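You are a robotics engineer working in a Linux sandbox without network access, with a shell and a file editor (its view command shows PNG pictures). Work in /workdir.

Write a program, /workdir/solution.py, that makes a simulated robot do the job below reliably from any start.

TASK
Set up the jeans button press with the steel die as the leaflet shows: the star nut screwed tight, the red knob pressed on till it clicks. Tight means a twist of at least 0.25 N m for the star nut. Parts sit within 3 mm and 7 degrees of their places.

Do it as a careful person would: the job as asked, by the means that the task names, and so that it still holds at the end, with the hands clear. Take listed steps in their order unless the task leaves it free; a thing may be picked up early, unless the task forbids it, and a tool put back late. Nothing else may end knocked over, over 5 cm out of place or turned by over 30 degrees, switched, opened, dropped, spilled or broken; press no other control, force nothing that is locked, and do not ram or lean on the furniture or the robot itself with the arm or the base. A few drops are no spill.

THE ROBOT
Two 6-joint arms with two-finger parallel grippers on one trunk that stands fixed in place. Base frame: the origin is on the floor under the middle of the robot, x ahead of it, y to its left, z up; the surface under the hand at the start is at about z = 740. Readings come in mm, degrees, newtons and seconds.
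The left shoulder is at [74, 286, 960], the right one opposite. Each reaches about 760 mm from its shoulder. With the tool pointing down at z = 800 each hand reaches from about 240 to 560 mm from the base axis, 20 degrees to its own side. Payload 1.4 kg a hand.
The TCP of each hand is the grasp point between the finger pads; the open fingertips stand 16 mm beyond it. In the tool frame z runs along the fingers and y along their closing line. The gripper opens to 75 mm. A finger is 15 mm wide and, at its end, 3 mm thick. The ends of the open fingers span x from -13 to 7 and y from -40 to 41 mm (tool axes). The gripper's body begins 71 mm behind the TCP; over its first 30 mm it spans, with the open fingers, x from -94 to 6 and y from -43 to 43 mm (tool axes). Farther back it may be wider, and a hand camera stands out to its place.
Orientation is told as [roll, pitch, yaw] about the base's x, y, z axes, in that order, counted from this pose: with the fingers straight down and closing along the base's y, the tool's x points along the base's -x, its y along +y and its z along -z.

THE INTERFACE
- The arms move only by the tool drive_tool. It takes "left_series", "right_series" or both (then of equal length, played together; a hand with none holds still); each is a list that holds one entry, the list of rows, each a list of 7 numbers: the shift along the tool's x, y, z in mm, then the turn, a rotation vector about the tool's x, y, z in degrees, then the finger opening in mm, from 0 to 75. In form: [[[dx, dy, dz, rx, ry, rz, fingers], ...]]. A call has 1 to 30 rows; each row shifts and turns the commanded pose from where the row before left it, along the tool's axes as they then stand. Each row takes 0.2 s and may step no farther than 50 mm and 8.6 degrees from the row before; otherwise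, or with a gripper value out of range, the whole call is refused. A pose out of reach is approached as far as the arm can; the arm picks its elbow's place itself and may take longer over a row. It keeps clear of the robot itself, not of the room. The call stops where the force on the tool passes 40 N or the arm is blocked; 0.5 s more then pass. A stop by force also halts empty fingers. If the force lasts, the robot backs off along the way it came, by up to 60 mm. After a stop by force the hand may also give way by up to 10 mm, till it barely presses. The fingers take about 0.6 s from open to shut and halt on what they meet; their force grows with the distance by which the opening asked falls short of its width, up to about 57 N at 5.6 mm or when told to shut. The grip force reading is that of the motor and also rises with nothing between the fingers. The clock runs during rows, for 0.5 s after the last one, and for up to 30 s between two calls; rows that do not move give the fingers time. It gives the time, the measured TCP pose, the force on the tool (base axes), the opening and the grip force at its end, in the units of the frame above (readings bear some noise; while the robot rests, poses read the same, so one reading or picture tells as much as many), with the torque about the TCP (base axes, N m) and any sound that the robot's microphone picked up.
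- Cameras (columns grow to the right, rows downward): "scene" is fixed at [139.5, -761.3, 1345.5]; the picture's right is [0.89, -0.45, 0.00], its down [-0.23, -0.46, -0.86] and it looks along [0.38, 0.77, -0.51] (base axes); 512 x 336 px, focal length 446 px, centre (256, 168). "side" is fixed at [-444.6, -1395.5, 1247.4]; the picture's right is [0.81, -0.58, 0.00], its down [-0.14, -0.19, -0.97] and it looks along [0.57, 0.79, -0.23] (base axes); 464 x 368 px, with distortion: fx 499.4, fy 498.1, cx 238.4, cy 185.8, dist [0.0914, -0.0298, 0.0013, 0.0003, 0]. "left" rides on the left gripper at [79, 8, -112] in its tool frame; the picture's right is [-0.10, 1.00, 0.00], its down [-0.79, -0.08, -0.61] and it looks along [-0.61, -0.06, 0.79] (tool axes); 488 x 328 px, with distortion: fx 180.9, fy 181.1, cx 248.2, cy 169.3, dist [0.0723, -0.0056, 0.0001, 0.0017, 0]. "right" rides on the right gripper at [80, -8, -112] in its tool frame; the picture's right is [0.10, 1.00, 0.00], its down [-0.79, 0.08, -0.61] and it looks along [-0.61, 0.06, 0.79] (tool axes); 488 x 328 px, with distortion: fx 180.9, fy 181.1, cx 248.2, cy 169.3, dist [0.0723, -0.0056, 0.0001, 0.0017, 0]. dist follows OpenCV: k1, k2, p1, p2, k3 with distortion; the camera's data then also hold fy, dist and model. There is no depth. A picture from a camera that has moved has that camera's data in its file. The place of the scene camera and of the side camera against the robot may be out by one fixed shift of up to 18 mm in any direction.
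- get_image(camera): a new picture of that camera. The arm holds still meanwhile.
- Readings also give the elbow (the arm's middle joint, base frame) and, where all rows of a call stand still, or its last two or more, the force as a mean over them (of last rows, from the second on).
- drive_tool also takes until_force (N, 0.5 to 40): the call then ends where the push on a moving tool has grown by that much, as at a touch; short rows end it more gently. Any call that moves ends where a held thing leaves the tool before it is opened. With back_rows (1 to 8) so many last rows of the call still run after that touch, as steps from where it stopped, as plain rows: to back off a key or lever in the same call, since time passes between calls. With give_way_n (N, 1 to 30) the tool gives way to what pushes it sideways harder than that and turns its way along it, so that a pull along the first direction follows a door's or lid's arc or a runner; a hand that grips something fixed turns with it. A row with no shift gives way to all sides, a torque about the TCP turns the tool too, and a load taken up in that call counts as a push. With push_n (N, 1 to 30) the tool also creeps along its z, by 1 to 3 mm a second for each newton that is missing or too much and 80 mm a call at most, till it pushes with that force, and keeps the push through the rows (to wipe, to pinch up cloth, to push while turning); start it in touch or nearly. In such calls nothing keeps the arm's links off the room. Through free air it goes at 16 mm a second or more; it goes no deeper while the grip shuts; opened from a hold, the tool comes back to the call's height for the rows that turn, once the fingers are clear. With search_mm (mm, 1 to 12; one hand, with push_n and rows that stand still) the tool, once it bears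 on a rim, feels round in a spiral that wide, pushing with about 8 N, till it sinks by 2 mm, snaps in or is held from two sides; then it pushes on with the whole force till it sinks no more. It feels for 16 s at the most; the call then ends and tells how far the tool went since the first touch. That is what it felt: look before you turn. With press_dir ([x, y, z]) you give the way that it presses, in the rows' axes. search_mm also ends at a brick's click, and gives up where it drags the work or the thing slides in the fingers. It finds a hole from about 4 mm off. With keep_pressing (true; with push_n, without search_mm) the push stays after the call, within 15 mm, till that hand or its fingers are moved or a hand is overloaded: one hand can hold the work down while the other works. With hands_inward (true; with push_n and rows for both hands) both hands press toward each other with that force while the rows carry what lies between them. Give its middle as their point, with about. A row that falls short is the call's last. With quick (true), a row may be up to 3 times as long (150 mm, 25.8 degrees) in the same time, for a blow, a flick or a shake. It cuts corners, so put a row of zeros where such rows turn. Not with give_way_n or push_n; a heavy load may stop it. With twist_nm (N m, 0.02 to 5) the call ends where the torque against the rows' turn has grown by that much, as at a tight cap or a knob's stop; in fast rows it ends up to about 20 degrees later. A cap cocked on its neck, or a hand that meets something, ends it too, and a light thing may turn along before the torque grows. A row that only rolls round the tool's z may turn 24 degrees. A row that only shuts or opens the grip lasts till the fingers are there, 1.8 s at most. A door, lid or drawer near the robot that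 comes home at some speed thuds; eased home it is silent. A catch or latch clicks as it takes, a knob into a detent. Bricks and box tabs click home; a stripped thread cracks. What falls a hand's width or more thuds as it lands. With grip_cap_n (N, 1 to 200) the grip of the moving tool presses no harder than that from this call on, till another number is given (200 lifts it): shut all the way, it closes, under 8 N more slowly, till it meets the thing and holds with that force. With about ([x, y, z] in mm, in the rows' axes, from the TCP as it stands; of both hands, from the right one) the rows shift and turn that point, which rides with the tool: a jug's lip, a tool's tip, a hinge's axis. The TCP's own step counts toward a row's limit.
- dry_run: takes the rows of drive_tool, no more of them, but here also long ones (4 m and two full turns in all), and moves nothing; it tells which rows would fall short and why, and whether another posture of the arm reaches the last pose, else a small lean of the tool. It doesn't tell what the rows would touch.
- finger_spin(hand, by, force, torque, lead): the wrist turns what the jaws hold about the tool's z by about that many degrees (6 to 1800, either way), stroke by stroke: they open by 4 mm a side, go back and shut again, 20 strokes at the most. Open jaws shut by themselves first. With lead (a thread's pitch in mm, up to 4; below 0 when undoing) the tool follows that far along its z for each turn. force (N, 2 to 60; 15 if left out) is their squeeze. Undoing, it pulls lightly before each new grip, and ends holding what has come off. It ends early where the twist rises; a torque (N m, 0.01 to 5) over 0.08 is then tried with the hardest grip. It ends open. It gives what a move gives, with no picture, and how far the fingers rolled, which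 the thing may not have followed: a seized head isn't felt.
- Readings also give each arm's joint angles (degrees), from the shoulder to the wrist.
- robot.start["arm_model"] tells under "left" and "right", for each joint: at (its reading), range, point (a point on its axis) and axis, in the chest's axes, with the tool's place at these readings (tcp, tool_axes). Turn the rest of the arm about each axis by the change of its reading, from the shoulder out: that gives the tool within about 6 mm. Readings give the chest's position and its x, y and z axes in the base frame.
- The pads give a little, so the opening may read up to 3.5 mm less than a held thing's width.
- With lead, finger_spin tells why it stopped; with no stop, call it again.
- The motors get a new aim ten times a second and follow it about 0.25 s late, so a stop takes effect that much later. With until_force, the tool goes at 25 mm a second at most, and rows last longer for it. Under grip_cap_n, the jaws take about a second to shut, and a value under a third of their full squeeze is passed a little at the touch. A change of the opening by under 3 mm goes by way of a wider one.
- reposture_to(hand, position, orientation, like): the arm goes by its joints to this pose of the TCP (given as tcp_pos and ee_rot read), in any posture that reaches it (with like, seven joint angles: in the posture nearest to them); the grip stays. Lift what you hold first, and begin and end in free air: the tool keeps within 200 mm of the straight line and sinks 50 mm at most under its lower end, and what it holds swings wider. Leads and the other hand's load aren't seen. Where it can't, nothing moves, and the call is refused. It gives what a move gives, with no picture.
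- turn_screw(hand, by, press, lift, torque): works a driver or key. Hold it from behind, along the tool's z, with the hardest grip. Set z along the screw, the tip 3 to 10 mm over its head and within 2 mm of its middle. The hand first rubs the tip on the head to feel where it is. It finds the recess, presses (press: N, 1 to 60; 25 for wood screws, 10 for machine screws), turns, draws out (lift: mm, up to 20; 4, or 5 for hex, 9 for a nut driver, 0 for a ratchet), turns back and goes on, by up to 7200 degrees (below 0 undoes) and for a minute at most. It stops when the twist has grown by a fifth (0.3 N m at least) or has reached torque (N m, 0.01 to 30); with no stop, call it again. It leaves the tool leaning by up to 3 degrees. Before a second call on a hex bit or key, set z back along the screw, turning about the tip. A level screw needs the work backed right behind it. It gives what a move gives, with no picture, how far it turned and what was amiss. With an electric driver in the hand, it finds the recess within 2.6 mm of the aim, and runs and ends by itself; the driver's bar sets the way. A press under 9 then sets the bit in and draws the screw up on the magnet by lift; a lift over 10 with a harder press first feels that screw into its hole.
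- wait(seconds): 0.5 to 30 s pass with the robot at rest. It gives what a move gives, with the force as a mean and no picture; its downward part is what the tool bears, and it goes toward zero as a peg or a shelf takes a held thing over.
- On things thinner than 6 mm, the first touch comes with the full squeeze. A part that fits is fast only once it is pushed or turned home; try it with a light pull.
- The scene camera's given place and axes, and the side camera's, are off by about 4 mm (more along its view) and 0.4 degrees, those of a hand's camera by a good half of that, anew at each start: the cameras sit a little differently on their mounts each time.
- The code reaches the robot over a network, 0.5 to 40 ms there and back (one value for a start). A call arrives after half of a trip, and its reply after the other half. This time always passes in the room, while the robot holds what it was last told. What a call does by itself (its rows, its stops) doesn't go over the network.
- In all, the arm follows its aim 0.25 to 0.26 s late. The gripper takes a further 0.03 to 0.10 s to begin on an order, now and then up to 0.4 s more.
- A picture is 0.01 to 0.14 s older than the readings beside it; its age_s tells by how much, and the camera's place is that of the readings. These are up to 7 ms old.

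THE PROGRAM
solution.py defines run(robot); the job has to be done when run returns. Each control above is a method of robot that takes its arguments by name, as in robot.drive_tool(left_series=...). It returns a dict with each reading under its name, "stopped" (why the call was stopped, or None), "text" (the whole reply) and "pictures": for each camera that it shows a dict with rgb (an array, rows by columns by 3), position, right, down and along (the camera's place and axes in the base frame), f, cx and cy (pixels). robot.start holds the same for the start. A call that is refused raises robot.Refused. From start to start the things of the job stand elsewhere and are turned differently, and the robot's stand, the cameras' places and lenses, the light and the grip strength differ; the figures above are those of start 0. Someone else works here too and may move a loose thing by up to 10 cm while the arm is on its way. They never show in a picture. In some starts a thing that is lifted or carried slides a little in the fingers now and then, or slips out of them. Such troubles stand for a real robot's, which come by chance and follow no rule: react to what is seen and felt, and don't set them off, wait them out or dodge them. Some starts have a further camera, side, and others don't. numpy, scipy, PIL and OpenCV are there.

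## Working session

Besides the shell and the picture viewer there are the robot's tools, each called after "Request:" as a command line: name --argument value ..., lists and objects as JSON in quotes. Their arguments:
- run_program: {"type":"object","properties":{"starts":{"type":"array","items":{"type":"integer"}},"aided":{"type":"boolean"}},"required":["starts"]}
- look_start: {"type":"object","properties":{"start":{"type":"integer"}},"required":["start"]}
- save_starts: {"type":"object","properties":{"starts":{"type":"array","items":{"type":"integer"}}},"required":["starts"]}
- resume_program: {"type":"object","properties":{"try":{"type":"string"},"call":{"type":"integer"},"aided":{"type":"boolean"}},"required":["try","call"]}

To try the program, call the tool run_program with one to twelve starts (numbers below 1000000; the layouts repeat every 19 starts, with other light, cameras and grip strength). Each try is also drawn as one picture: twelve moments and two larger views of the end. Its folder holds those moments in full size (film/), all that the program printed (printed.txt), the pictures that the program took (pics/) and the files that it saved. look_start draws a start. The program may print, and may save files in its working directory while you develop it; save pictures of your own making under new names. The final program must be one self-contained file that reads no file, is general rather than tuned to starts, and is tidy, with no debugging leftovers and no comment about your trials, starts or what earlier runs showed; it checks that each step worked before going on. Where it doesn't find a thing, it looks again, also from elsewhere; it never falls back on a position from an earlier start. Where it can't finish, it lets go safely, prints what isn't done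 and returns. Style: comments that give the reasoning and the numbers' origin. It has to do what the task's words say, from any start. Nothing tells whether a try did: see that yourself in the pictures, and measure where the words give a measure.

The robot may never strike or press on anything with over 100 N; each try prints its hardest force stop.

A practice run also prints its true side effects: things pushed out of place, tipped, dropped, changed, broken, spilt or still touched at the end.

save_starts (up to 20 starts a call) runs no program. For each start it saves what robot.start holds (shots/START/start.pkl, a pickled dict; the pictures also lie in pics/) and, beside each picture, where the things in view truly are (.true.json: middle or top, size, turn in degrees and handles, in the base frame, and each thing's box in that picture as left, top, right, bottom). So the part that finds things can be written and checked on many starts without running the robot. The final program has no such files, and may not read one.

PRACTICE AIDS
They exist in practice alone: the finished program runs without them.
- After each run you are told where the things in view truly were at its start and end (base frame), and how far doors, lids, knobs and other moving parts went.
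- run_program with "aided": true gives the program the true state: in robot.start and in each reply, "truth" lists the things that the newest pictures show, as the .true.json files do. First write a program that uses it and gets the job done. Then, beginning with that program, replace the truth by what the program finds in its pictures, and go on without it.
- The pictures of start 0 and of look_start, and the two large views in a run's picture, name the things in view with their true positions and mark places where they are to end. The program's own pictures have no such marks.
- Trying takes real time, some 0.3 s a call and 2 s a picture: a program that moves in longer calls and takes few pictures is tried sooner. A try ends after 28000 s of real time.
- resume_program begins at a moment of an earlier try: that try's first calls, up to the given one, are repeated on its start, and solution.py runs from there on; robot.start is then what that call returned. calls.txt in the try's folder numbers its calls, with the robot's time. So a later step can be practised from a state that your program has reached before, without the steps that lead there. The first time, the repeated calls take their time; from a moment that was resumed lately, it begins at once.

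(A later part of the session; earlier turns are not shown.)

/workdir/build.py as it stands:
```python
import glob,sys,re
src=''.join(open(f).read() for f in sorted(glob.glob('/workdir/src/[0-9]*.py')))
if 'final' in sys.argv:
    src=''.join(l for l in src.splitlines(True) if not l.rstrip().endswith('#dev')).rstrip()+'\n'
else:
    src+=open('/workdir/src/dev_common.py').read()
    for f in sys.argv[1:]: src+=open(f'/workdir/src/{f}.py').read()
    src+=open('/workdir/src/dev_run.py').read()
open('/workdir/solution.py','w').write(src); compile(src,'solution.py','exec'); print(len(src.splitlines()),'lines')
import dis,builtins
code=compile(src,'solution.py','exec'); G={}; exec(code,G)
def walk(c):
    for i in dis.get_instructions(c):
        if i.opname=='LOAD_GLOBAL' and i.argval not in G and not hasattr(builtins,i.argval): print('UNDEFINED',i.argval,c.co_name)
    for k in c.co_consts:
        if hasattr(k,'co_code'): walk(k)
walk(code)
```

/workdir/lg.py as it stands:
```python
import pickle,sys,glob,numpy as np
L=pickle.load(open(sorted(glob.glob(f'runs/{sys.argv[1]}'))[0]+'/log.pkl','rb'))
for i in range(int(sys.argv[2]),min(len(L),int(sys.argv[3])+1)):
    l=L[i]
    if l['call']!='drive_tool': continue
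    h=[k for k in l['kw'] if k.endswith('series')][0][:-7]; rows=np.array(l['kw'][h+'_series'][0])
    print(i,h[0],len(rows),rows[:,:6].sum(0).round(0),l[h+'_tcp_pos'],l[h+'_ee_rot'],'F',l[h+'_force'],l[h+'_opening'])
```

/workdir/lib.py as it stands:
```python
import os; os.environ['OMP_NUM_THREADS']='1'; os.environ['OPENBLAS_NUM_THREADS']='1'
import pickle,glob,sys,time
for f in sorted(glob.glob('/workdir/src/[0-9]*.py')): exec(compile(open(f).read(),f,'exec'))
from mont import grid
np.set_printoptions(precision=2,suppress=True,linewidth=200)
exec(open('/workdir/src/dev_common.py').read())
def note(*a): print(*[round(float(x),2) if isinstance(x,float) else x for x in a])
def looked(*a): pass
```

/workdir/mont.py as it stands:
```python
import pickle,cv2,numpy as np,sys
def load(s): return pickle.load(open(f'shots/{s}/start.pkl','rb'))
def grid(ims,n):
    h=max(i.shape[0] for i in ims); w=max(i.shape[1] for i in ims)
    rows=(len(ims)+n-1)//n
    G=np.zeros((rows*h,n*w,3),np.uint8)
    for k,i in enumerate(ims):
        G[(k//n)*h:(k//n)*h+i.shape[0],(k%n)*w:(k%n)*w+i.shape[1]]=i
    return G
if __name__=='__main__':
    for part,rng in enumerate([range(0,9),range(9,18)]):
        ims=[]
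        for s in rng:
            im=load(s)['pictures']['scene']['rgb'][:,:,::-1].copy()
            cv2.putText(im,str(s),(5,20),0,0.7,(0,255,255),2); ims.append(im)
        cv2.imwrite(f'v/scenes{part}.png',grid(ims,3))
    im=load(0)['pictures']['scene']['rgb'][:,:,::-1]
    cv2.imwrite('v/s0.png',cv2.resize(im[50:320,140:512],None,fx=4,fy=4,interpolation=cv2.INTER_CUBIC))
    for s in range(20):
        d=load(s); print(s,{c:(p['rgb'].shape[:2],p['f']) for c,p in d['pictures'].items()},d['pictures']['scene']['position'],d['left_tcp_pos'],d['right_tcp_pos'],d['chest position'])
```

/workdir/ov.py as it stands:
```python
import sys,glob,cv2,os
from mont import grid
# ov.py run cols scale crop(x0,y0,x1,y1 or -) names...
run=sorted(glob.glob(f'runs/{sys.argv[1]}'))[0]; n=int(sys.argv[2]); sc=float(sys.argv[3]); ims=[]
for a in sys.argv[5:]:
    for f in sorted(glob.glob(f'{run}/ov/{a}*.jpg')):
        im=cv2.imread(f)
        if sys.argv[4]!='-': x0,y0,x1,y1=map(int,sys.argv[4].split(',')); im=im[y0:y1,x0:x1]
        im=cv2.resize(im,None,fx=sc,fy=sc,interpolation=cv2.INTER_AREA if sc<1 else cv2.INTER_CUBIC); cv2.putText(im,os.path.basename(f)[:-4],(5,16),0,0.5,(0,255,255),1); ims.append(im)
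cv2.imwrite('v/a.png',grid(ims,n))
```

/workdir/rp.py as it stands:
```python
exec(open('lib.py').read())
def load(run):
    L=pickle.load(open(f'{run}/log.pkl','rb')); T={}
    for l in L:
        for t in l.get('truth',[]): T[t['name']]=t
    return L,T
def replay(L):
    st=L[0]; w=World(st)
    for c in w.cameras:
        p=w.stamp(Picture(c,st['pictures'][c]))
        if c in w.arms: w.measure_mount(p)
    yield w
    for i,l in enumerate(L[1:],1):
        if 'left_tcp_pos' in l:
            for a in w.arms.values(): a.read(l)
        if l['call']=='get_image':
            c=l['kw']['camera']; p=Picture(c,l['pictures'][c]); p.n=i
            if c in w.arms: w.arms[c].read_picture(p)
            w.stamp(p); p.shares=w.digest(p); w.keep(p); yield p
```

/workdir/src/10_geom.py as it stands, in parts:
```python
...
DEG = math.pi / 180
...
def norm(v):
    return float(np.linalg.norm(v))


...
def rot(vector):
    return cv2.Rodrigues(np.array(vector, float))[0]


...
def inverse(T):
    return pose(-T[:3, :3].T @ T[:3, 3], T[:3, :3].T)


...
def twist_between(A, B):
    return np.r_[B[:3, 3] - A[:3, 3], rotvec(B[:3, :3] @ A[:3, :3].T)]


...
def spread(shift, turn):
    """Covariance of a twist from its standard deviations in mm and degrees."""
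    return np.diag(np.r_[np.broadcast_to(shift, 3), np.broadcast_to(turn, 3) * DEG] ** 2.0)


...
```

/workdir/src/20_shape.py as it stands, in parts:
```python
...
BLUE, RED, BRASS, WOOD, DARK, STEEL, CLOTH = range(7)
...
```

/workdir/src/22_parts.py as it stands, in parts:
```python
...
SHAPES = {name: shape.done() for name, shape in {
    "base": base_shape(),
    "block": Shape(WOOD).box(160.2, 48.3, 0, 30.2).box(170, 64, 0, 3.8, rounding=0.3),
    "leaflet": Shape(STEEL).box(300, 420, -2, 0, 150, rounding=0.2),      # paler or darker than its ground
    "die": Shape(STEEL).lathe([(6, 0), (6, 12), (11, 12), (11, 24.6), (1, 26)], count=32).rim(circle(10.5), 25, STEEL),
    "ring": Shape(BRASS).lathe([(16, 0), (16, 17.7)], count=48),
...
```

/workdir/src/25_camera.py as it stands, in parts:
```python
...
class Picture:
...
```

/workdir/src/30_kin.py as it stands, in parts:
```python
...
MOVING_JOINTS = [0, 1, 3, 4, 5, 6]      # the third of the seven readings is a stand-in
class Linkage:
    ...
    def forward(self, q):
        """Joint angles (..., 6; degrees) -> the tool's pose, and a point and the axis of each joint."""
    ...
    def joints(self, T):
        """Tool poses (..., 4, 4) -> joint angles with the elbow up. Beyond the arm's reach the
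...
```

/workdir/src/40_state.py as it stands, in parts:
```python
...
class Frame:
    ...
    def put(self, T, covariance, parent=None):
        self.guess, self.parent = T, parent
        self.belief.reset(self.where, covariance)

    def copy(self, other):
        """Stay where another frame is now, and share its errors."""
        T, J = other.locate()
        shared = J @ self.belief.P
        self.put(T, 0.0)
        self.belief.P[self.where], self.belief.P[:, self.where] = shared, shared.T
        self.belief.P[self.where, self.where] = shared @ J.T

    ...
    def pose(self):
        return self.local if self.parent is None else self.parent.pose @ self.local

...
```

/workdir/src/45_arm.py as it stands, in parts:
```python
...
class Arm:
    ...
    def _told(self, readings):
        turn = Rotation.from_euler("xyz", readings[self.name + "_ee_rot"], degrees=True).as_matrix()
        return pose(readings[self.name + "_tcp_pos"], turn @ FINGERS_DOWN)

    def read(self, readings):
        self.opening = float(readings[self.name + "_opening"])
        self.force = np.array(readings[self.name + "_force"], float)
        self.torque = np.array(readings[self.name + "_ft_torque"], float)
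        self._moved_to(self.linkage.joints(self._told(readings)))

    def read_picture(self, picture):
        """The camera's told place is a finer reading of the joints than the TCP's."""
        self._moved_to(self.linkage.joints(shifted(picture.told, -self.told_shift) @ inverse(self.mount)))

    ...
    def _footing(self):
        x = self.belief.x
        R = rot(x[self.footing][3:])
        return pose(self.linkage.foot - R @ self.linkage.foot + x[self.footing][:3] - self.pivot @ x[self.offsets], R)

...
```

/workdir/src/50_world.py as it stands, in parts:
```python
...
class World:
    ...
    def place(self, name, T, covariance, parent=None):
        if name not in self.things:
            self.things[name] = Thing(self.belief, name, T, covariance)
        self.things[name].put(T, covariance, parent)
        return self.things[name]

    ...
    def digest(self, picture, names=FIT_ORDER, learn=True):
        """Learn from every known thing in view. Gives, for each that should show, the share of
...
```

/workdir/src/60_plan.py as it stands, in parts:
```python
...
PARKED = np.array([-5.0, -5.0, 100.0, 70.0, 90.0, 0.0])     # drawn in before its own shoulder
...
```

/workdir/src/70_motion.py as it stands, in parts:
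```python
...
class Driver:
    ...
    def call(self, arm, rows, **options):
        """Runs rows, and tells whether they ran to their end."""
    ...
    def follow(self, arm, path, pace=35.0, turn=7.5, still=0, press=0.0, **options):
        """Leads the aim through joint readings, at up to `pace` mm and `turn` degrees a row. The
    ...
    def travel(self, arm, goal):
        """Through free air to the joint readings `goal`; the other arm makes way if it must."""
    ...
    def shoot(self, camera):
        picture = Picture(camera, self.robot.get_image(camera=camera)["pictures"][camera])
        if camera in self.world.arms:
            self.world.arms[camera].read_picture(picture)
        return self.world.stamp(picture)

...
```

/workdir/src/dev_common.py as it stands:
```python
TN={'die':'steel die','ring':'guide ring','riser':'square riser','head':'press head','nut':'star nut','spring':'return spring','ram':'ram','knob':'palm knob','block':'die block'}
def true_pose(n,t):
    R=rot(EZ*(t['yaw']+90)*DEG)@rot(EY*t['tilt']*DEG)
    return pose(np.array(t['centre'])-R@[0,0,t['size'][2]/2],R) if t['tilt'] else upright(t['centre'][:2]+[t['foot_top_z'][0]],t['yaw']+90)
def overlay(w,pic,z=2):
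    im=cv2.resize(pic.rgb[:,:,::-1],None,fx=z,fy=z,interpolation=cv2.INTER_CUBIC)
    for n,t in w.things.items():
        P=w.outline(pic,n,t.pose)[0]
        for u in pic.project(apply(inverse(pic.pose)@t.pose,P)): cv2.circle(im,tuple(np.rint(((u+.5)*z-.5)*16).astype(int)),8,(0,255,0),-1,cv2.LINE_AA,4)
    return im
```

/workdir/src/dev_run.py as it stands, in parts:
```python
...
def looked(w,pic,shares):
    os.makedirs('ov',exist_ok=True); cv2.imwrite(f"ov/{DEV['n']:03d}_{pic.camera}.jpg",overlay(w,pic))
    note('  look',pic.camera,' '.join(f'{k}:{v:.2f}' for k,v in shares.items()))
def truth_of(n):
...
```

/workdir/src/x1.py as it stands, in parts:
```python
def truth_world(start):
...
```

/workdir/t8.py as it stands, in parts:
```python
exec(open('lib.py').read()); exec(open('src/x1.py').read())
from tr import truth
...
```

View /workdir/v/a.png

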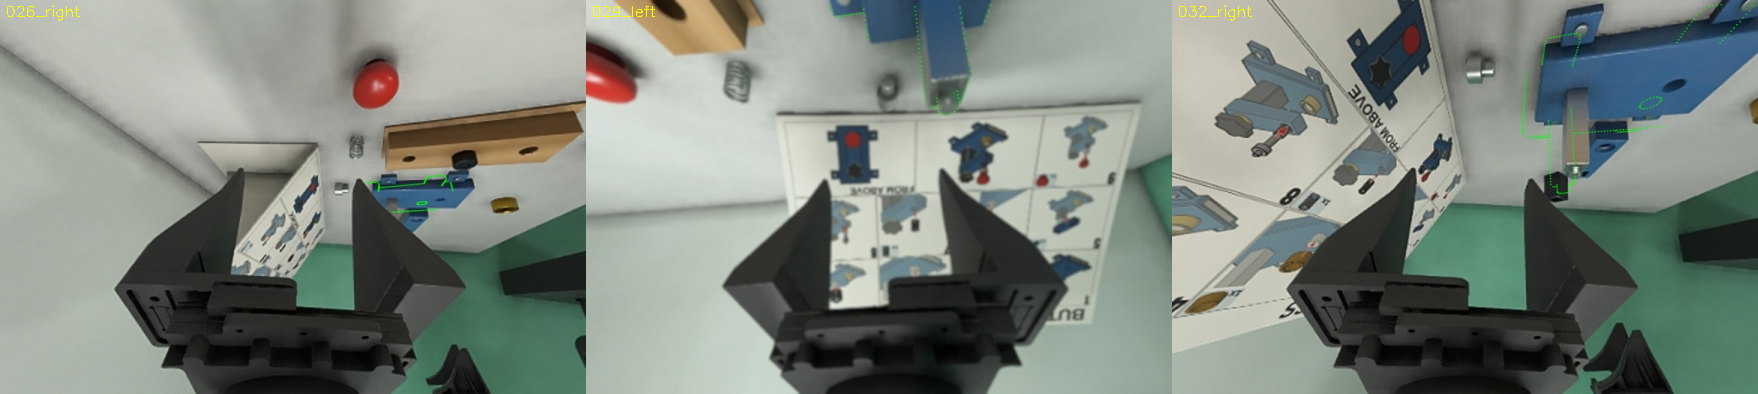

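```bash
cd /workdir; cat > t10.py <<'E'
exec(open('rp.py').read()); exec(open('src/x1.py').read())
run=glob.glob('runs/'+sys.argv[1])[0]
for allthings in (0,1):
    L,T=load(run); g=replay(L); w=next(g); L[0]['truth']=list(T.values()); tw=truth_world(L[0])
    for n,t in tw.things.items():
        if n=='base' or allthings: w.place(n,t.pose,spread([3,3,.05],[.02,.02,2]) if allthings else spread([30,30,.05],[.02,.02,5]))
    for p in g:
        if p.camera==sys.argv[2]:
            a=w.arms[p.camera]; print(p.n,a.q.round(),'off',w.belief.x[a.offsets],np.sqrt(np.diag(w.belief.P)[a.offsets])[3:],' '.join(f'{k}:{v:.2f}' for k,v in list(p.shares.items())[:4]))
E
python3 t10.py 011_start31 right; grep look runs/011_start31/notes.txt | head -8;  python3 ov.py 011_start31 3 0.5 - 00 01
```

```text
10 [ 20.  48.  59.  53.  67. -46.] off [ 0.06 -0.3   0.04 -3.8   0.34 -0.27] [0.95 0.51 0.68] base:0.40
12 [  39.   41.   68.   77.   90. -101.] off [ 0.06 -0.3   0.04 -3.8   0.34 -0.27] [0.95 0.51 0.68] base:0.34
22 [ 62.  46.  66.  62. 119.  70.] off [ 0.06 -0.3   0.04 -3.81  0.35 -0.26] [0.95 0.51 0.67] base:0.00
24 [ -8.  30.  96.  34.  75. -29.] off [ 0.29 -0.88 -0.3  -4.12  1.44  0.38] [0.85 0.35 0.32] base:0.72
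26 [ -5.  62.  38.  78.  62. -73.] off [ 0.29 -0.88 -0.3  -4.12  1.44  0.38] [0.85 0.35 0.32] base:0.16
32 [ 17.  61.  40.  63.  61. -52.] off [ 0.28 -0.88 -0.31 -4.12  1.44  0.38] [0.85 0.35 0.32] base:0.04
34 [ 16.  20. 125.  -5.  90.   0.] off [ 0.28 -0.88 -0.31 -4.12  1.44  0.38] [0.85 0.35 0.32] base:0.00
40 [ 16.  13. 116.  46.  88. -13.] off [ 0.15 -1.16 -0.67 -3.4   0.95  0.  ] [0.74 0.31 0.28] base:0.45
42 [ -12.   14.  124.   62.   44. -108.] off [ 0.13 -1.46 -0.8  -3.08  1.02  0.03] [0.64 0.19 0.23] base:0.65
10 [ 20.  48.  59.  53.  67. -46.] off [ 0.2  -0.26 -0.07 -5.27  0.54  0.17] [1.05 0.51 0.62] base:0.40 head:0.83 riser:0.82 ring:0.87
12 [  39.   41.   68.   77.   90. -101.] off [-0.12 -0.11 -0.05 -5.25 -0.24  0.08] [0.79 0.27 0.36] base:0.81 head:0.93 block:0.91 riser:0.69
22 [ 62.  46.  66.  62. 119.  70.] off [-0.14 -0.5  -0.12 -5.34 -0.06  0.15] [0.7  0.15 0.24] base:0.89 head:0.85 block:0.86 riser:0.65
24 [ -8.  30.  96.  34.  75. -29.] off [-0.07 -0.44 -0.74 -4.9   0.07  0.29] [0.61 0.11 0.2 ] base:0.86 block:0.88 knob:0.71 spring:0.78
26 [ -5.  62.  38.  78.  62. -73.] off [-0.07 -0.44 -0.74 -4.9   0.07  0.29] [0.61 0.11 0.2 ] base:0.09 head:0.06 block:0.22 knob:0.01
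32 [ 17.  61.  40.  63.  61. -52.] off [-0.07 -0.46 -0.73 -4.89  0.07  0.29] [0.61 0.11 0.2 ] base:0.07 head:0.06 ring:0.01 die:0.19
34 [ 16.  20. 125.  -5.  90.   0.] off [-0.05 -0.4  -0.01 -5.69  0.07  0.3 ] [0.32 0.11 0.19] base:0.85 block:0.92 knob:0.59 spring:0.63
40 [ 16.  13. 116.  46.  88. -13.] off [-0.04 -0.37 -0.04 -5.7   0.08  0.33] [0.31 0.1  0.19] base:0.88 block:0.93 riser:0.00 knob:0.62
42 [ -12.   14.  124.   62.   44. -108.] off [-0.06 -0.59  0.08 -5.7   0.09  0.31] [0.28 0.08 0.18] base:0.82 head:0.85 block:0.80 riser:0.98
[3]   look scene 
[5]   look left base:0.75
[7]   look left base:0.81
[10]   look right base:0.41
[12]   look right base:0.66
[15]   look left base:0.72
[17]   look left base:0.90
[19]   look left base:0.69
```

View /workdir/v/a.png

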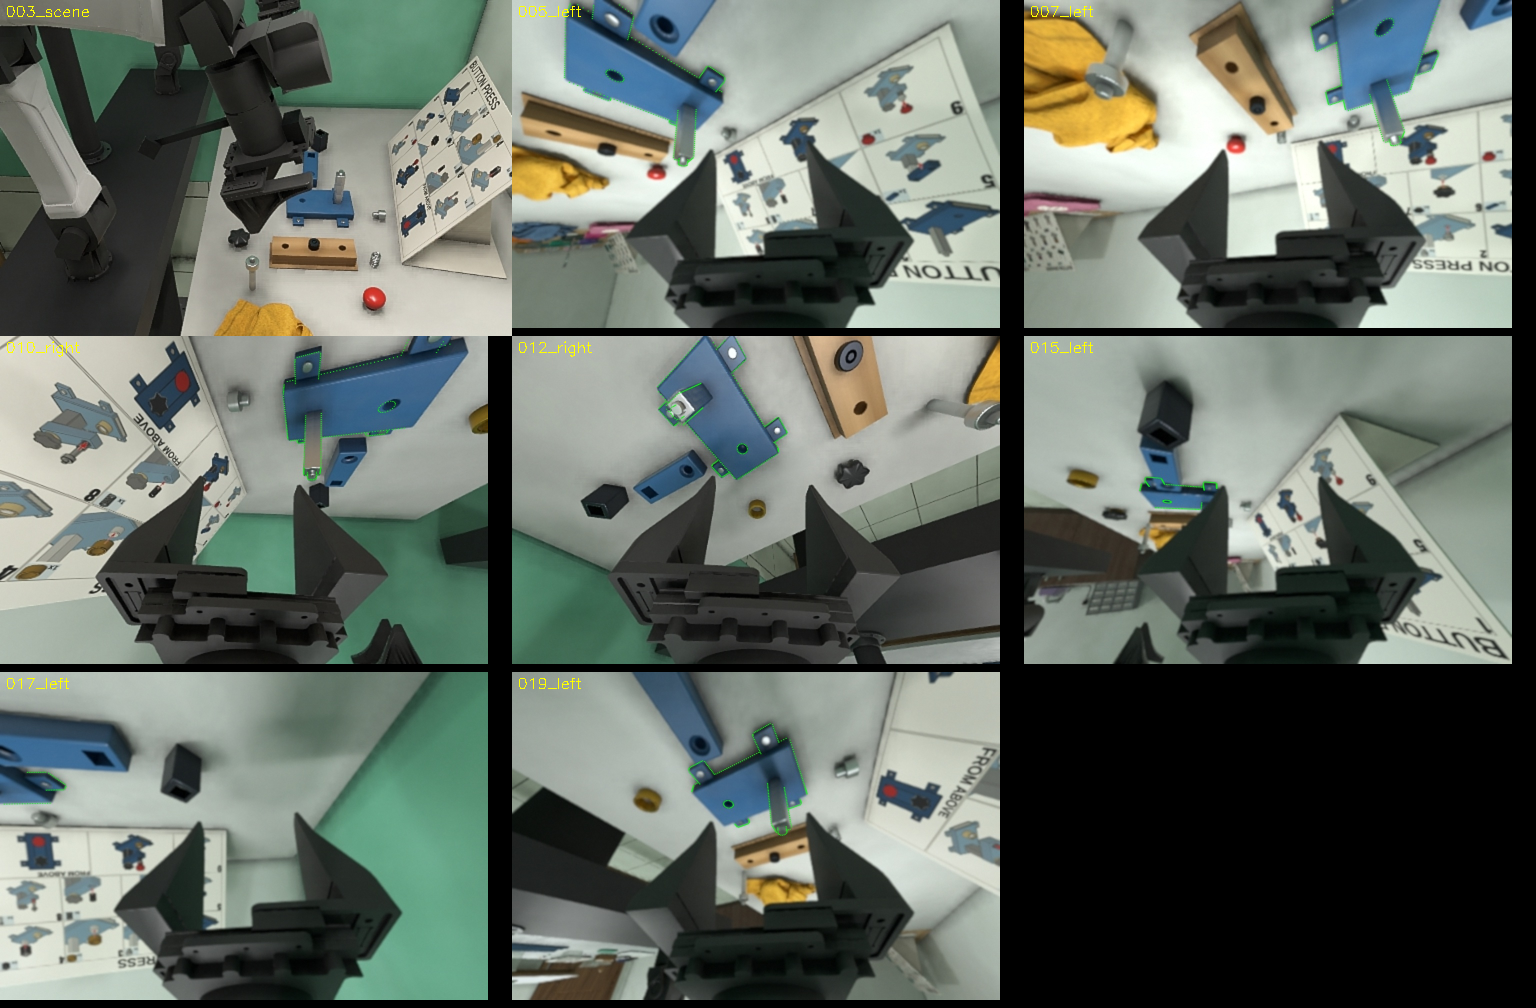

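```bash
cd /workdir; cat > t11.py <<'E'
exec(open('rp.py').read())
for run in sorted(glob.glob('runs/011_*')):
  L,T=load(run); w=World(L[0])
  for i,l in enumerate(L[1:],1):
    if 'left_tcp_pos' in l:
        last=l
        for a in w.arms.values(): a.read(l)
    elif l['kw']['camera']!='scene':
        c=l['kw']['camera']; a=w.arms[c]; q0=a.q; T0=a.pose; a.read_picture(Picture(c,l['pictures'][c]))
        qr=np.array(last[c+'_joint angles'])[MOVING_JOINTS]; d=norm((a.pose-T0)[:3,3])
        if d>1.0 or np.abs(qr-q0).max()>1 or (run[-2:]=='31' and i in (26,32)): print(run[-2:],i,qr,q0,a.q,round(d,1),l['pictures'][c].get('age_s'))
print(a.linkage.straight/DEG)
E
python3 t11.py
```

```text
29 22 [ 62.9  30.7  91.1  61.9 121.5  96.9] [ 62.9   30.65  91.11  61.94 121.51  96.87] [ 62.88  30.74  91.24  61.67 121.54  96.88] 1.1 0.123
29 24 [  4.7  50.2  59.3  49.   69.8 -48. ] [  4.66  50.14  59.34  48.94  69.79 -47.96] [  4.67  50.35  59.11  48.93  69.84 -47.94] 1.0 0.124
29 26 [ 24.4  50.9  53.8  73.6  96.  -96.9] [ 24.41  50.88  53.92  73.58  95.95 -96.92] [ 24.36  51.07  53.65  73.51  95.97 -96.91] 1.1 0.107
29 40 [ 16.2   5.  133.9  22.9  46.9 -68.1] [ 16.17   5.01 133.85  22.93  46.84 -68.18] [ 16.18   5.22 133.79  22.67  46.9  -68.05] 1.1 0.123
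31 26 [ -5.1  61.4  38.5  78.1  61.7 -72.7] [ -5.13  61.47  38.2   78.27  61.69 -72.71] [ -5.11  61.62  37.93  78.35  61.74 -72.65] 0.4 0.031
31 32 [ 17.1  60.3  40.8  62.6  60.7 -52. ] [ 17.13  60.42  40.63  62.77  60.71 -51.93] [ 17.11  60.54  40.37  62.9   60.74 -51.95] 0.3 0.043
13.76043545279693
```

```bash
cd /workdir; cat > t10.py <<'E'
exec(open('rp.py').read()); exec(open('src/x1.py').read())
for run in sorted(glob.glob('runs/'+sys.argv[1])):
    L,T=load(run); g=replay(L); w=next(g); L[0]['truth']=list(T.values()); tw=truth_world(L[0])
    for n,t in tw.things.items(): w.place(n,t.pose,spread([2,2,.05],[.02,.02,2]))
    mx=0
    for p in g:
        if p.camera=='scene': continue
        a=w.arms[p.camera]; sh=np.mean([v for k,v in p.shares.items() if SHAPES[k].paint!=STEEL] or [1])
        if sh<0.5:
            x,P=w.belief.x.copy(),w.belief.P.copy(); T0=p.frame.pose
            p.frame.put(T0,spread(12,2)); w.digest(p); s2=w.digest(p)
            print(run[-2:],p.n,p.camera,a.q.round(),round(sh,2),'->',np.mean(list(s2.values())).round(2),twist_between(T0,p.frame.pose)*[1,1,1,57,57,57],T0[:3,3])
            w.belief.x,w.belief.P=x,P
        else: mx=max(mx,a.q[1])
    print(run[-2:],'max q2 ok',round(mx),[w.belief.x[a.offsets].round(1).tolist() for a in w.arms.values()])
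E
python3 t10.py '011_*'; python3 lg.py 011_start31 23 34 | cut -c1-260
```

```text
19 max q2 ok 64 [[-0.2, 0.0, -0.1, 0.7, -1.3, 0.4], [0.0, 0.1, 0.4, -0.2, 0.5, 1.8]]
20 max q2 ok 60 [[-0.5, 0.1, -0.2, 3.5, -1.8, -0.4], [0.1, -0.1, 0.0, 0.4, 1.0, -0.3]]
21 max q2 ok 64 [[-0.0, -0.2, 0.0, -0.9, -0.9, 2.7], [0.3, -0.5, 0.1, 2.8, 0.7, -2.8]]
22 max q2 ok 60 [[-0.4, -0.0, 0.7, -2.5, -2.6, 0.4], [0.1, -0.1, 0.3, 0.2, 1.7, 0.1]]
23 max q2 ok 56 [[-0.0, 0.1, 0.2, 2.4, -0.1, -1.9], [-0.1, -0.1, 0.7, 0.5, -0.2, 4.1]]
25 max q2 ok 60 [[-0.1, 0.0, 0.1, -1.8, -1.6, -0.9], [-0.0, 0.2, 0.2, -1.0, 0.2, -0.9]]
28 max q2 ok 64 [[-0.3, -0.2, -0.1, -0.3, -1.3, -2.2], [-0.2, -0.1, -0.1, -0.3, -1.2, -2.7]]
29 max q2 ok 59 [[0.2, 0.3, -0.0, 0.5, 0.6, 4.8], [-0.3, -0.2, 0.3, 1.2, -2.7, 1.6]]
30 max q2 ok 64 [[-0.1, 0.1, 0.2, -1.6, 0.1, 0.3], [0.2, -0.3, 0.4, 1.0, 0.6, -0.4]]
31 10 right [ 20.  48.  59.  53.  67. -46.] 0.42 -> 0.69 [-0.   10.85 -1.56 -1.05 -0.19  0.25] [ 496.37 -218.16  948.74]
31 26 right [ -5.  62.  38.  78.  62. -73.] 0.08 -> 0.78 [12.46  3.46 20.49 -0.82 -4.81  0.2 ] [ 524.97 -429.78  924.51]
31 32 right [ 17.  61.  40.  63.  61. -52.] 0.06 -> 0.71 [ 5.15  5.74 13.45  0.24 -2.66  0.03] [ 532.86 -218.45  918.01]
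31 max q2 ok 61 [[0.0, -0.0, 0.2, -0.4, 1.6, -2.7], [-0.2, -0.9, -0.2, -5.3, -0.0, 0.1]]
34 max q2 ok 62 [[0.1, 0.2, 0.0, 0.3, 0.7, 2.9], [0.1, -0.2, 0.4, -1.7, 1.2, 2.0]]
35 28 right [ 31.  48.  64.  38. 107.  26.] 0.49 -> 0.53 [ 1.73  0.5  -0.84 -0.78  0.14  0.82] [417.65 -45.85 920.86]
35 max q2 ok 60 [[0.0, 0.6, -0.1, 2.5, -1.3, 3.6], [0.1, -0.5, -0.0, -2.8, 0.2, -0.2]]
23 r 14 [-108. -420.   64.  -18.    4.  -32.] [489.3, -339.7, 854.4] [2.8, -24.7, 23.2] F [0.2, -0.5, -1.8] 75.1
25 r 8 [-80. -21.  28. -22.  -0. -40.] [560.7, -302.8, 863.3] [6.9, -27.6, 66.4] F [2.2, 0.1, 1.3] 75.1
27 r 12 [ 144.  129. -190.   27.    7.   70.] [328.2, -321.6, 1012.2] [0.3, -15.0, -4.7] F [1.3, -1.5, 0.2] 75.1
28 l 14 [-110. -395.  186.    4.  -20.    1.] [529.7, -58.2, 872.4] [-4.0, -35.0, 3.3] F [-9.7, 9.2, -1.3] 75.0
30 l 14 [ 104.  393. -192.   -4.   20.   -1.] [327.9, 322.7, 1016.4] [0.3, -15.5, 4.9] F [4.8, 0.4, 1.6] 75.0
31 r 12 [-247.   67.  262.  -33.  -11.  -73.] [562.0, -91.6, 867.9] [4.8, -32.8, 71.9] F [9.6, 1.3, 1.4] 75.1
33 r 10 [120. -13. -58.  38. -10.  47.] [470.5, -186.1, 834.8] [0.0, -41.2, 15.4] F [-1.5, 0.3, -0.7] 75.1
```

```bash
cd /workdir; cat > t12.py <<'E'
exec(open('rp.py').read()); exec(open('src/x1.py').read())
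L,T=load('runs/011_start31'); g=replay(L); w=next(g); L[0]['truth']=list(T.values()); tw=truth_world(L[0])
for n,t in tw.things.items(): w.place(n,t.pose,spread([.5,.5,.05],[.02,.02,.5]))
for p in g:
    if p.camera!='right': continue
    a=w.arms[p.camera]
    x,P=w.belief.x.copy(),w.belief.P.copy(); T0=p.frame.pose
    p.frame.put(T0,spread(12,2)); w.digest(p); p.frame.put(p.frame.pose,spread(3,.7)); s2=w.digest(p)
    tool=p.frame.pose@inverse(a.camera.local); told=a.linkage.forward(a.q)[0]
    print(p.n,a.q.round(),np.mean(list(s2.values())).round(2),'true-told',twist_between(told,tool)*[1,1,1,57,57,57],'dq',a.linkage.joints(inverse(a._footing())@tool)-a.q, 'pred', twist_between(told,a.pose)[:3])
    w.belief.x,w.belief.P=x,P
print(a._footing()[:3,3]); print(L[25]['text'][:900])
E
python3 t12.py
```

```text
10 [ 20.  48.  59.  53.  67. -46.] 0.71 true-told [-3.84  5.43  6.57  1.33 -5.25 -0.23] dq [-0.22  0.88 -0.28 -5.49  0.56  0.49] pred [-4.81  8.62  9.14]
12 [  39.   41.   68.   77.   90. -101.] 0.8 true-told [-5.66 13.55 -0.44  2.91 -4.77 -0.12] dq [-0.07  0.38 -0.25 -5.09 -0.32  0.51] pred [-5.98 13.79 -0.36]
22 [ 62.  46.  66.  62. 119.  70.] 0.78 true-told [-12.    18.37   1.23   4.58  -2.54  -0.16] dq [-0.31 -0.32 -0.4  -4.43 -0.52  0.25] pred [-12.21  18.3    0.75]
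24 [ -8.  30.  96.  34.  75. -29.] 0.72 true-told [-1.07 -5.23  7.91 -1.06 -5.41 -0.47] dq [-0.11 -0.25 -0.4  -4.57  0.39  0.53] pred [ 0.27 -4.5   7.31]
26 [ -5.  62.  38.  78.  62. -73.] 0.79 true-told [ 14.84  -5.52  23.88  -1.36 -10.16  -0.26] dq [-0.13 -1.12 -2.66 -6.26  0.36  0.41] pred [-0.56 -4.12  1.93]
32 [ 17.  61.  40.  63.  61. -52.] 0.73 true-told [ 4.01  5.49 19.96  1.7  -7.58 -0.36] dq [-0.16 -1.   -1.24 -5.37  0.46  0.39] pred [-3.22  4.27  4.82]
34 [ 16.  20. 125.  -5.  90.   0.] 0.73 true-told [-6.38  4.33 14.37  1.28 -4.96  0.14] dq [ 0.05 -0.06  0.08 -4.86  0.01  0.26] pred [-6.51  4.37 14.26]
40 [ 16.  13. 116.  46.  88. -13.] 0.66 true-told [ 0.61  4.26  1.17  1.26 -5.66 -0.28] dq [-0.13  0.1  -0.04 -5.59  0.12  0.44] pred [0.57 4.26 1.21]
42 [ -12.   14.  124.   62.   44. -108.] 0.74 true-told [-1.29 -5.69 -3.03 -2.07 -6.01  0.23] dq [ 0.37 -0.47  0.34 -6.43  0.45  0.82] pred [-1.27 -6.12 -3.15]
[-18.52  -6.96  -0.94]
time_s: 47.2
left_tcp_pos: [324.7, 322.8, 1016.7]
left_ee_rot: [-0.3, -14.8, 4.7]
left_force: [1.4, -1.0, 1.1]
left_ft_torque: [-0.02, -0.03, -0.04]
left_opening: 75.0
left_grip_force: 0.1
left_joint angles: [-5.1, -4.9, 0.0, 100.2, 69.9, 89.6, -0.4]
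left_elbow: [58.3, 297.7, 1223.5]
right_tcp_pos: [560.7, -302.8, 863.3]
right_ee_rot: [6.9, -27.6, 66.4]
right_force: [2.2, 0.1, 1.3]
right_ft_torque: [-0.04, 0.12, -0.03]
right_opening: 75.1
right_grip_force: 0.0
right_joint angles: [-5.1, 61.4, 0.0, 38.5, 78.1, 61.7, -72.7]
right_elbow: [313.9, -323.0, 1088.8]
right joints allow a turn about the tool's z of: [20.0, -40.0]
chest position: [-0.2, 0.1, 959.8]
chest axes: [[1.0, 0.0, 0.0], [0.0, 1.0, 0.0], [0.0, 0.0, 1.0]]
```

```bash
cd /workdir; cat > t12.py <<'E'
exec(open('rp.py').read()); exec(open('src/x1.py').read())
for run in sorted(glob.glob('runs/011_*')):
  L,T=load(run); g=replay(L); w=next(g); L[0]['truth']=list(T.values()); tw=truth_world(L[0])
  for n,t in tw.things.items(): w.place(n,t.pose,spread([1.5,1.5,.05],[.02,.02,1]))
  Ps=[]
  for p in g:
    if p.camera!='scene': p.q=w.arms[p.camera].q; Ps.append(p)
  for p in Ps:
    if p.q[2]>48: continue
    a=w.arms[p.camera]; a.q=p.q; w.belief.x[a.passing]=0
    x,P=w.belief.x.copy(),w.belief.P.copy(); T0=a.camera.pose
    p.frame.put(T0,spread(5,1)); w.digest(p); p.frame.put(p.frame.pose,spread(3,.7)); s2=w.digest(p)
    print(run[-2:],p.n,p.camera[0],a.q.round(),np.mean(list(s2.values())).round(2),(twist_between(T0,p.frame.pose)*[1,1,1,57,57,57]).round(1),'foot',a._footing()[:2,3].round())
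    w.belief.x,w.belief.P=x,P
E
python3 t12.py
```

```text
19 19 l [ 23.  61.  37.  78.  61. -86.] 0.74 [ 0.4  2.   0.4  0.1 -0.   0.3] foot [13.  3.]
19 39 l [ 41.  64.  38.  51.  48. -55.] 0.65 [ 0.5 -0.4 -0.4 -0.3 -0.  -0.1] foot [13.  3.]
20 19 l [ 27.  60.  42.  50. 108.  33.] 0.93 [-0.7  1.9 -1.4  0.  -0.4  0.1] foot [30.  4.]
20 21 l [  7.  58.  39.  80.  92. 102.] 0.7 [-1.   0.1 -1.8 -0.  -0.1 -0. ] foot [30.  4.]
21 7 l [ 48.  60.  37.  60. 110.  35.] 0.69 [ 1.2  0.6 -0.2 -0.  -0.   0. ] foot [9. 3.]
21 10 r [ 22.  56.  45.  52.  74. -29.] 0.6 [-0.4  0.8 -0.3 -0.1 -0.   0.1] foot [19.  2.]
21 12 r [ 52.  55.  47.  49. 105.  32.] 0.66 [ 0.7  0.8  0.8 -0.1  0.1  0.2] foot [18.  2.]
21 20 r [ 24.  60.  39.  75.  60. -82.] 0.72 [-0.5 -1.1 -0.1  0.1 -0.1 -0.1] foot [19.  2.]
21 30 r [  48.   55.   47.   75.   87. -104.] 0.73 [ 0.9 -0.5 -0.1  0.   0.2 -0. ] foot [19.  2.]
21 41 l [ 44.  64.  41.  38.  58. -37.] 0.59 [ 1.5  1.4 -0.8 -0.4  0.2  0.2] foot [9. 3.]
22 7 l [ 52.  59.  39.  57. 107.  27.] 0.66 [ 0.5  0.4  0.6 -0.1  0.1 -0.1] foot [8. 8.]
23 12 r [ 58.  54.  46.  51. 105.  25.] 0.76 [ 0.2  0.1 -0.2  0.  -0.1  0. ] foot [24. -1.]
23 28 r [ 35.  56.  47.  45.  66. -37.] 0.75 [-0.2  0.2 -0.3  0.   0.  -0. ] foot [24. -1.]
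25 10 r [ 34.  58.  38.  59.  59. -49.] 0.79 [ 0.8 -0.4  0.7 -0.  -0.1 -0.1] foot [17. -0.]
25 19 l [ 18.  55.  45.  78.  77. -76.] 0.71 [-0.6 -0.   0.8  0.  -0.2  0. ] foot [10.  4.]
25 26 r [  27.   56.   44.   79.   93. -107.] 0.74 [ 0.3 -2.8 -1.9  0.2  0.3 -0.4] foot [17. -0.]
28 21 l [ 23.  59.  42.  47.  69. -29.] 0.7 [ 0.5 -0.   0.4  0.1  0.   0.1] foot [10. -0.]
28 32 r [ 43.  58.  45.  58.  78. -28.] 0.71 [ 1.4  0.1  1.  -0.4  0.2 -0. ] foot [14.  1.]
28 38 r [ 27.  64.  42.  38.  57. -34.] 0.65 [ 0.7 -1.1  0.5 -0.  -0.1 -0.2] foot [14.  1.]
29 10 r [ 31.  56.  45.  64.  68. -55.] 0.71 [ 0.8 -1.5  0.4 -0.  -0.1 -0.2] foot [22. -6.]
29 12 r [ 46.  56.  38.  74.  80. -50.] 0.8 [-0.1 -0.4 -0.3  0.2 -0.1 -0.1] foot [22. -7.]
29 15 l [-12.  58.  44.  64.  63. -68.] 0.74 [ 0.4 -1.2  0.3  0.   0.  -0.1] foot [20.  3.]
29 17 l [  10.   55.   45.   80.   89. -109.] 0.78 [-0.1  1.3 -0.3 -0.1  0.   0.1] foot [20.  3.]
29 19 l [ 23.  59.  37.  78.  75. -77.] 0.7 [ 0.9  1.   0.5  0.1 -0.1  0. ] foot [20.  3.]
29 31 l [ 35.  59.  42.  79.  87. -99.] 0.77 [-0.5  0.7 -0.1  0.3 -0.1  0.1] foot [20.  3.]
30 7 l [ 54.  58.  40.  61. 111.  46.] 0.71 [ 1.5  1.  -0.3 -0.  -0.1 -0.1] foot [12.  1.]
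30 38 r [ 41.  59.  42.  73.  66. -77.] 0.62 [-0.1 -0.1  0.4 -0.  -0.1  0.1] foot [22.  1.]
30 44 r [ 26.  64.  42.  36.  55. -36.] 0.69 [-0.8  1.2  0.8 -0.2 -0.1 -0.1] foot [22.  1.]
31 19 l [ 32.  59.  37.  80.  73. -75.] 0.7 [ 0.7  1.   0.4  0.  -0.1  0.2] foot [15. -8.]
31 26 r [ -5.  62.  38.  78.  62. -73.] 0.78 [11.5 -0.3 16.3 -0.2 -4.7 -0.3] foot [-18.  -6.]
31 29 l [ 40.  61.  40.  49. 110.  37.] 0.58 [-1.3  0.4  0.   0.2 -0.6  0.2] foot [15. -8.]
31 32 r [ 17.  61.  40.  63.  61. -52.] 0.77 [ 6.2  2.2  9.2  0.9 -2.5 -0.2] foot [-18.  -6.]
34 10 r [ 22.  56.  45.  52.  74. -28.] 0.7 [ 0.2 -0.1 -0.4 -0.2  0.1 -0.3] foot [10.  2.]
34 12 r [ 51.  59.  40.  56. 103.  26.] 0.71 [ 0.7  1.2  2.2 -0.  -0.  -0. ] foot [10.  2.]
34 19 l [ 15.  60.  40.  58.  57. -56.] 0.73 [ 0.1  1.1 -0.   0.   0.   0.3] foot [17.  0.]
34 28 r [ 35.  62.  47.  32.  60. -30.] 0.57 [ 1.2 -2.8  0.1  0.  -0.1 -0.2] foot [10.  2.]
34 31 l [ 10.  59.  44.  76.  87. 112.] 0.64 [ 1.6  2.3 -3.   0.2  0.6  0. ] foot [16. -0.]
34 34 r [ 10.  57.  47.  73.  66. -80.] 0.72 [ 0.  -2.2 -0.4  0.1  0.1 -0.2] foot [10.  2.]
34 36 r [  17.   59.   43.   79.   90. -104.] 0.75 [ 1.1 -2.  -2.5  0.2  0.4 -0.1] foot [10.  2.]
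35 17 l [  4.  58.  44.  69.  61. -83.] 0.71 [-0.4  2.4  0.3 -0.  -0.1  0.3] foot [32. 11.]
35 19 l [ 21.  60.  37.  64.  55. -67.] 0.71 [-0.5  1.6 -0.5 -0.2 -0.1  0.1] foot [32. 11.]
```

View /workdir/runs/011_start31/film.png

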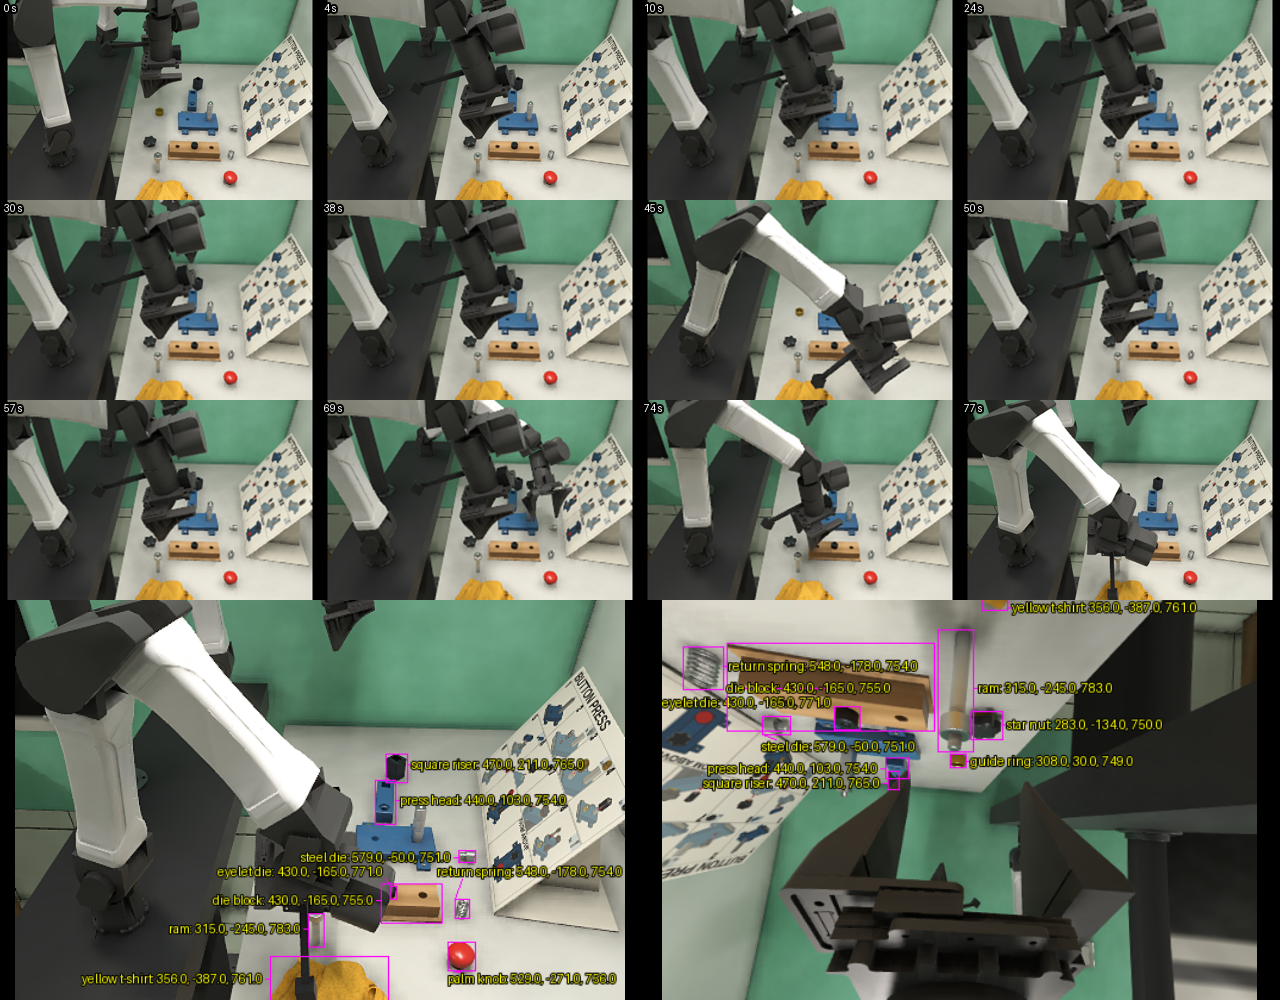

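```bash
cd /workdir; cat > t11.py <<'E'
exec(open('rp.py').read())
for s in (20,31,35,22):
  L,T=load(f'runs/011_start{s}'); w=World(L[0])
  print(s,[(a.linkage.foot.round(1),a.linkage.lengths.round(1),a.linkage.hand.round(1)) for a in w.arms.values()],L[0]['chest position'])
L,T=load('runs/011_start31'); w=World(L[0]); a=w.arms['right']; cmd=a._told(L[0])
for i,l in enumerate(L[1:],1):
    if 'right_series' in l['kw']:
        for r in l['kw']['right_series'][0]: cmd=cmd@pose(r[:3],rot(np.array(r[3:6])*DEG))
        a.read(l); print(i,a.q.round(),'elbow diff',(np.array(l['right_elbow'])-a.linkage.forward(a.q)[1][2]).round(1),'read-cmd',(twist_between(cmd,a._told(l))*[1,1,1,57,57,57]).round(1),l['right_force'],l['right_ft_torque'],l['time_s'],len(l['kw']['right_series'][0]))
E
python3 t11.py
```

```text
20 [(array([ 59.9, 299.9, 959.9]), array([264. , 252.3]), array([ 43.9,   0. , 166.3])), (array([  59.9, -300.1,  959.9]), array([264. , 252.2]), array([ 43.9,   0.1, 166.4]))] [-0.1, -0.1, 959.9]
31 [(array([ 59.8, 300.1, 959.8]), array([264. , 252.2]), array([ 44. ,   0.1, 166.3])), (array([  59.8, -299.9,  959.8]), array([264. , 252.3]), array([ 43.9,   0. , 166.3]))] [-0.2, 0.1, 959.8]
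35 [(array([ 59.8, 299.9, 959.9]), array([264. , 252.3]), array([ 43.9,  -0.1, 166.4])), (array([  59.8, -300.1,  959.9]), array([264. , 252.2]), array([ 44. ,  -0. , 166.3]))] [-0.2, -0.1, 959.9]
22 [(array([ 60. , 299.8, 960. ]), array([264. , 252.2]), array([ 44. ,   0. , 166.3])), (array([  60. , -300.2,  960. ]), array([264. , 252.2]), array([ 43.9,   0. , 166.2]))] [0.0, -0.2, 960.0]
2 [ -5.  -5. 100.  70.  90.   0.] elbow diff [ 2.2 -1.4  0.7] read-cmd [-0.7  0.8 -0.5 -0.1  0.2 -0.3] [-2.3, 1.2, -2.2] [-0.06, -0.02, -0.07] 3.9 6
9 [ 20.  48.  59.  53.  67. -46.] elbow diff [ 0.2 -0.9  0.4] read-cmd [-1.5 -2.   2.2 -0.2  0.3 -0.5] [-5.6, -2.0, -1.0] [-0.06, 0.07, -0.02] 16.4 12
11 [  40.   41.   68.   77.   90. -101.] elbow diff [-1.6 -0.1  0.6] read-cmd [ 0.3  0.8 -3.8  0.1  0.2 -0.1] [6.0, 3.7, 0.8] [-0.02, 0.06, -0.02] 19.4 12
13 [ -5.  -5. 100.  70.  90.  -0.] elbow diff [ 0.6  0.5 -0. ] read-cmd [ 0.8  0.6 -0.4 -0.3  0.1  0.3] [4.1, 0.0, 3.0] [-0.03, 0.08, 0.05] 24.2 21
21 [ 62.  46.  66.  62. 119.  70.] elbow diff [ 3.1 -0.7  0.2] read-cmd [-1.1 -0.8  1.4  0.1  0.5  0.4] [0.8, -0.3, 0.5] [-0.07, 0.14, 0.04] 41.6 14
23 [ -8.  30.  96.  34.  75. -29.] elbow diff [ 0.  -1.8  1.2] read-cmd [-0.1  1.  -2.8 -0.1  0.4 -0.2] [0.2, -0.5, -1.8] [0.09, -0.02, -0.05] 45.0 14
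25 [ -5.  61.  38.  78.  62. -73.] elbow diff [ 3.2 -0.6  2.9] read-cmd [-3.9 -1.3 -0.9 -0.2  1.2 -0.3] [2.2, 0.1, 1.3] [-0.04, 0.12, -0.03] 47.2 8
27 [ -5.  -4. 101.  69.  90.  -0.] elbow diff [ 0.1 -0.3  1.4] read-cmd [ 3.4  1.5 -5.6  0.3 -0.   0.4] [1.3, -1.5, 0.2] [0.08, -0.08, 0.06] 50.2 12
31 [ 17.  60.  41.  63.  61. -52.] elbow diff [-2.1  0.2  3.4] read-cmd [ 1.5 -0.9  4.1 -0.2 -0.2 -0.4] [9.6, 1.3, 1.4] [-0.13, 0.09, 0.0] 60.0 12
33 [ 16.  20. 125.  -5.  90.   0.] elbow diff [-0.8  0.  -2.8] read-cmd [-7.9 -0.5 -8.5 -0.2  1.6  0.6] [-1.5, 0.3, -0.7] [-0.02, 0.05, 0.02] 62.6 10
35 [ -5.  -5. 100.  70.  90.   0.] elbow diff [0.7 0.6 0. ] read-cmd [ 0.6  1.  -2.5 -0.2  0.1 -0.2] [-3.9, -0.4, -3.6] [0.07, -0.1, 0.07] 65.1 9
39 [ 16.  13. 116.  46.  88. -13.] elbow diff [ 0.5 -1.1  1.3] read-cmd [ 1.5 -1.6  2.8 -0.1 -0.  -0.4] [1.2, -1.2, 1.9] [-0.05, 0.11, 0.0] 74.2 7
41 [ -12.   14.  124.   62.   44. -108.] elbow diff [ 5.4 -0.2  1.2] read-cmd [ 1.6 -0.3  0.1 -0.3 -0.1  0.1] [0.3, 1.7, 0.3] [-0.07, -0.01, -0.01] 77.2 12
```

```bash
cd /workdir; cat > src/x3.py <<'E'
def run(robot):
    st=robot.start; w=World(st); d=Driver(robot,w); a=w.arms['right']
    for arm in w.arms.values(): d.travel(arm,PARKED)
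    d.shoot('scene')
    for q in ([39,41,68,77,90,-101],[-8,30,96,34,75,-29],[16,13,116,46,88,-13],[20,42,70,50,65,-48],[20,48,59,53,65,-48],[19,53,52,56,63,-50],[18,57,46,59,62,-52],[17,60.3,40.8,62.6,60.7,-52],[17,63,35,65,60.7,-52],[17,60.3,40.8,62.6,60.7,-52],[30,60,40,50,75,-30],[-5,61.4,38.5,78,62,-73],[20,48,59,53,65,-48]):
        d.follow(a,[np.array(q,float)]); d.shoot('right'); d.call(a,[[0,0,0,0,0,0,75]]*6); d.shoot('right')
E
python3 build.py x3
```

```text
1927 lines
```

Request:
run_program --starts '[31]' --aided true

```text
start 31: the program ran to its end; ended at 50 s after 55 calls; force stops 0; side effects: none; picture: runs/012_start31/film.png
truly, at the start (base frame, mm): steel die middle [579.0, -50.0, 751.0], turned 87.0 degrees; guide ring middle [308.0, 30.0, 749.0], turned 138.0 degrees; square riser middle [470.0, 211.0, 765.0], turned 133.0 degrees; press head middle [440.0, 103.0, 754.0], turned -5.0 degrees; return spring middle [548.0, -178.0, 754.0], turned 85.0 degrees; ram middle [315.0, -245.0, 783.0], turned -68.0 degrees; star nut middle [283.0, -134.0, 750.0], turned -11.0 degrees; palm knob middle [529.0, -271.0, 756.0], turned -89.0 degrees; eyelet die middle [430.0, -165.0, 771.0], turned -90.0 degrees; die block middle [430.0, -165.0, 755.0], turned -90.0 degrees; yellow t-shirt middle [356.0, -387.0, 761.0], its own corners (two of the hem, then the upper outer ends) [[289.0, -349.0, 742.0], [406.0, -472.0, 742.0], [414.0, -439.0, 780.0], [306.0, -282.0, 741.0]], the middle of its top edge [453.0, -406.0, 744.0], 24% lying open
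truly, at the end (base frame, mm): steel die middle [579.0, -50.0, 751.0], turned 87.0 degrees; guide ring middle [308.0, 30.0, 749.0], turned 138.0 degrees; square riser middle [470.0, 211.0, 765.0], turned 133.0 degrees; press head middle [440.0, 103.0, 754.0], turned -5.0 degrees; return spring middle [548.0, -178.0, 754.0], turned 85.0 degrees; ram middle [315.0, -245.0, 783.0], turned -68.0 degrees; star nut middle [283.0, -134.0, 750.0], turned -11.0 degrees; palm knob middle [529.0, -271.0, 756.0], turned -89.0 degrees; eyelet die middle [430.0, -165.0, 771.0], turned -90.0 degrees; die block middle [430.0, -165.0, 755.0], turned -90.0 degrees; leaflet middle [724.0, 18.0, 873.0], turned -98.0 degrees; yellow t-shirt middle [356.0, -387.0, 761.0], its own corners (two of the hem, then the upper outer ends) [[289.0, -349.0, 742.0], [406.0, -472.0, 742.0], [414.0, -439.0, 780.0], [306.0, -282.0, 741.0]], the middle of its top edge [453.0, -406.0, 744.0], 24% lying open
```

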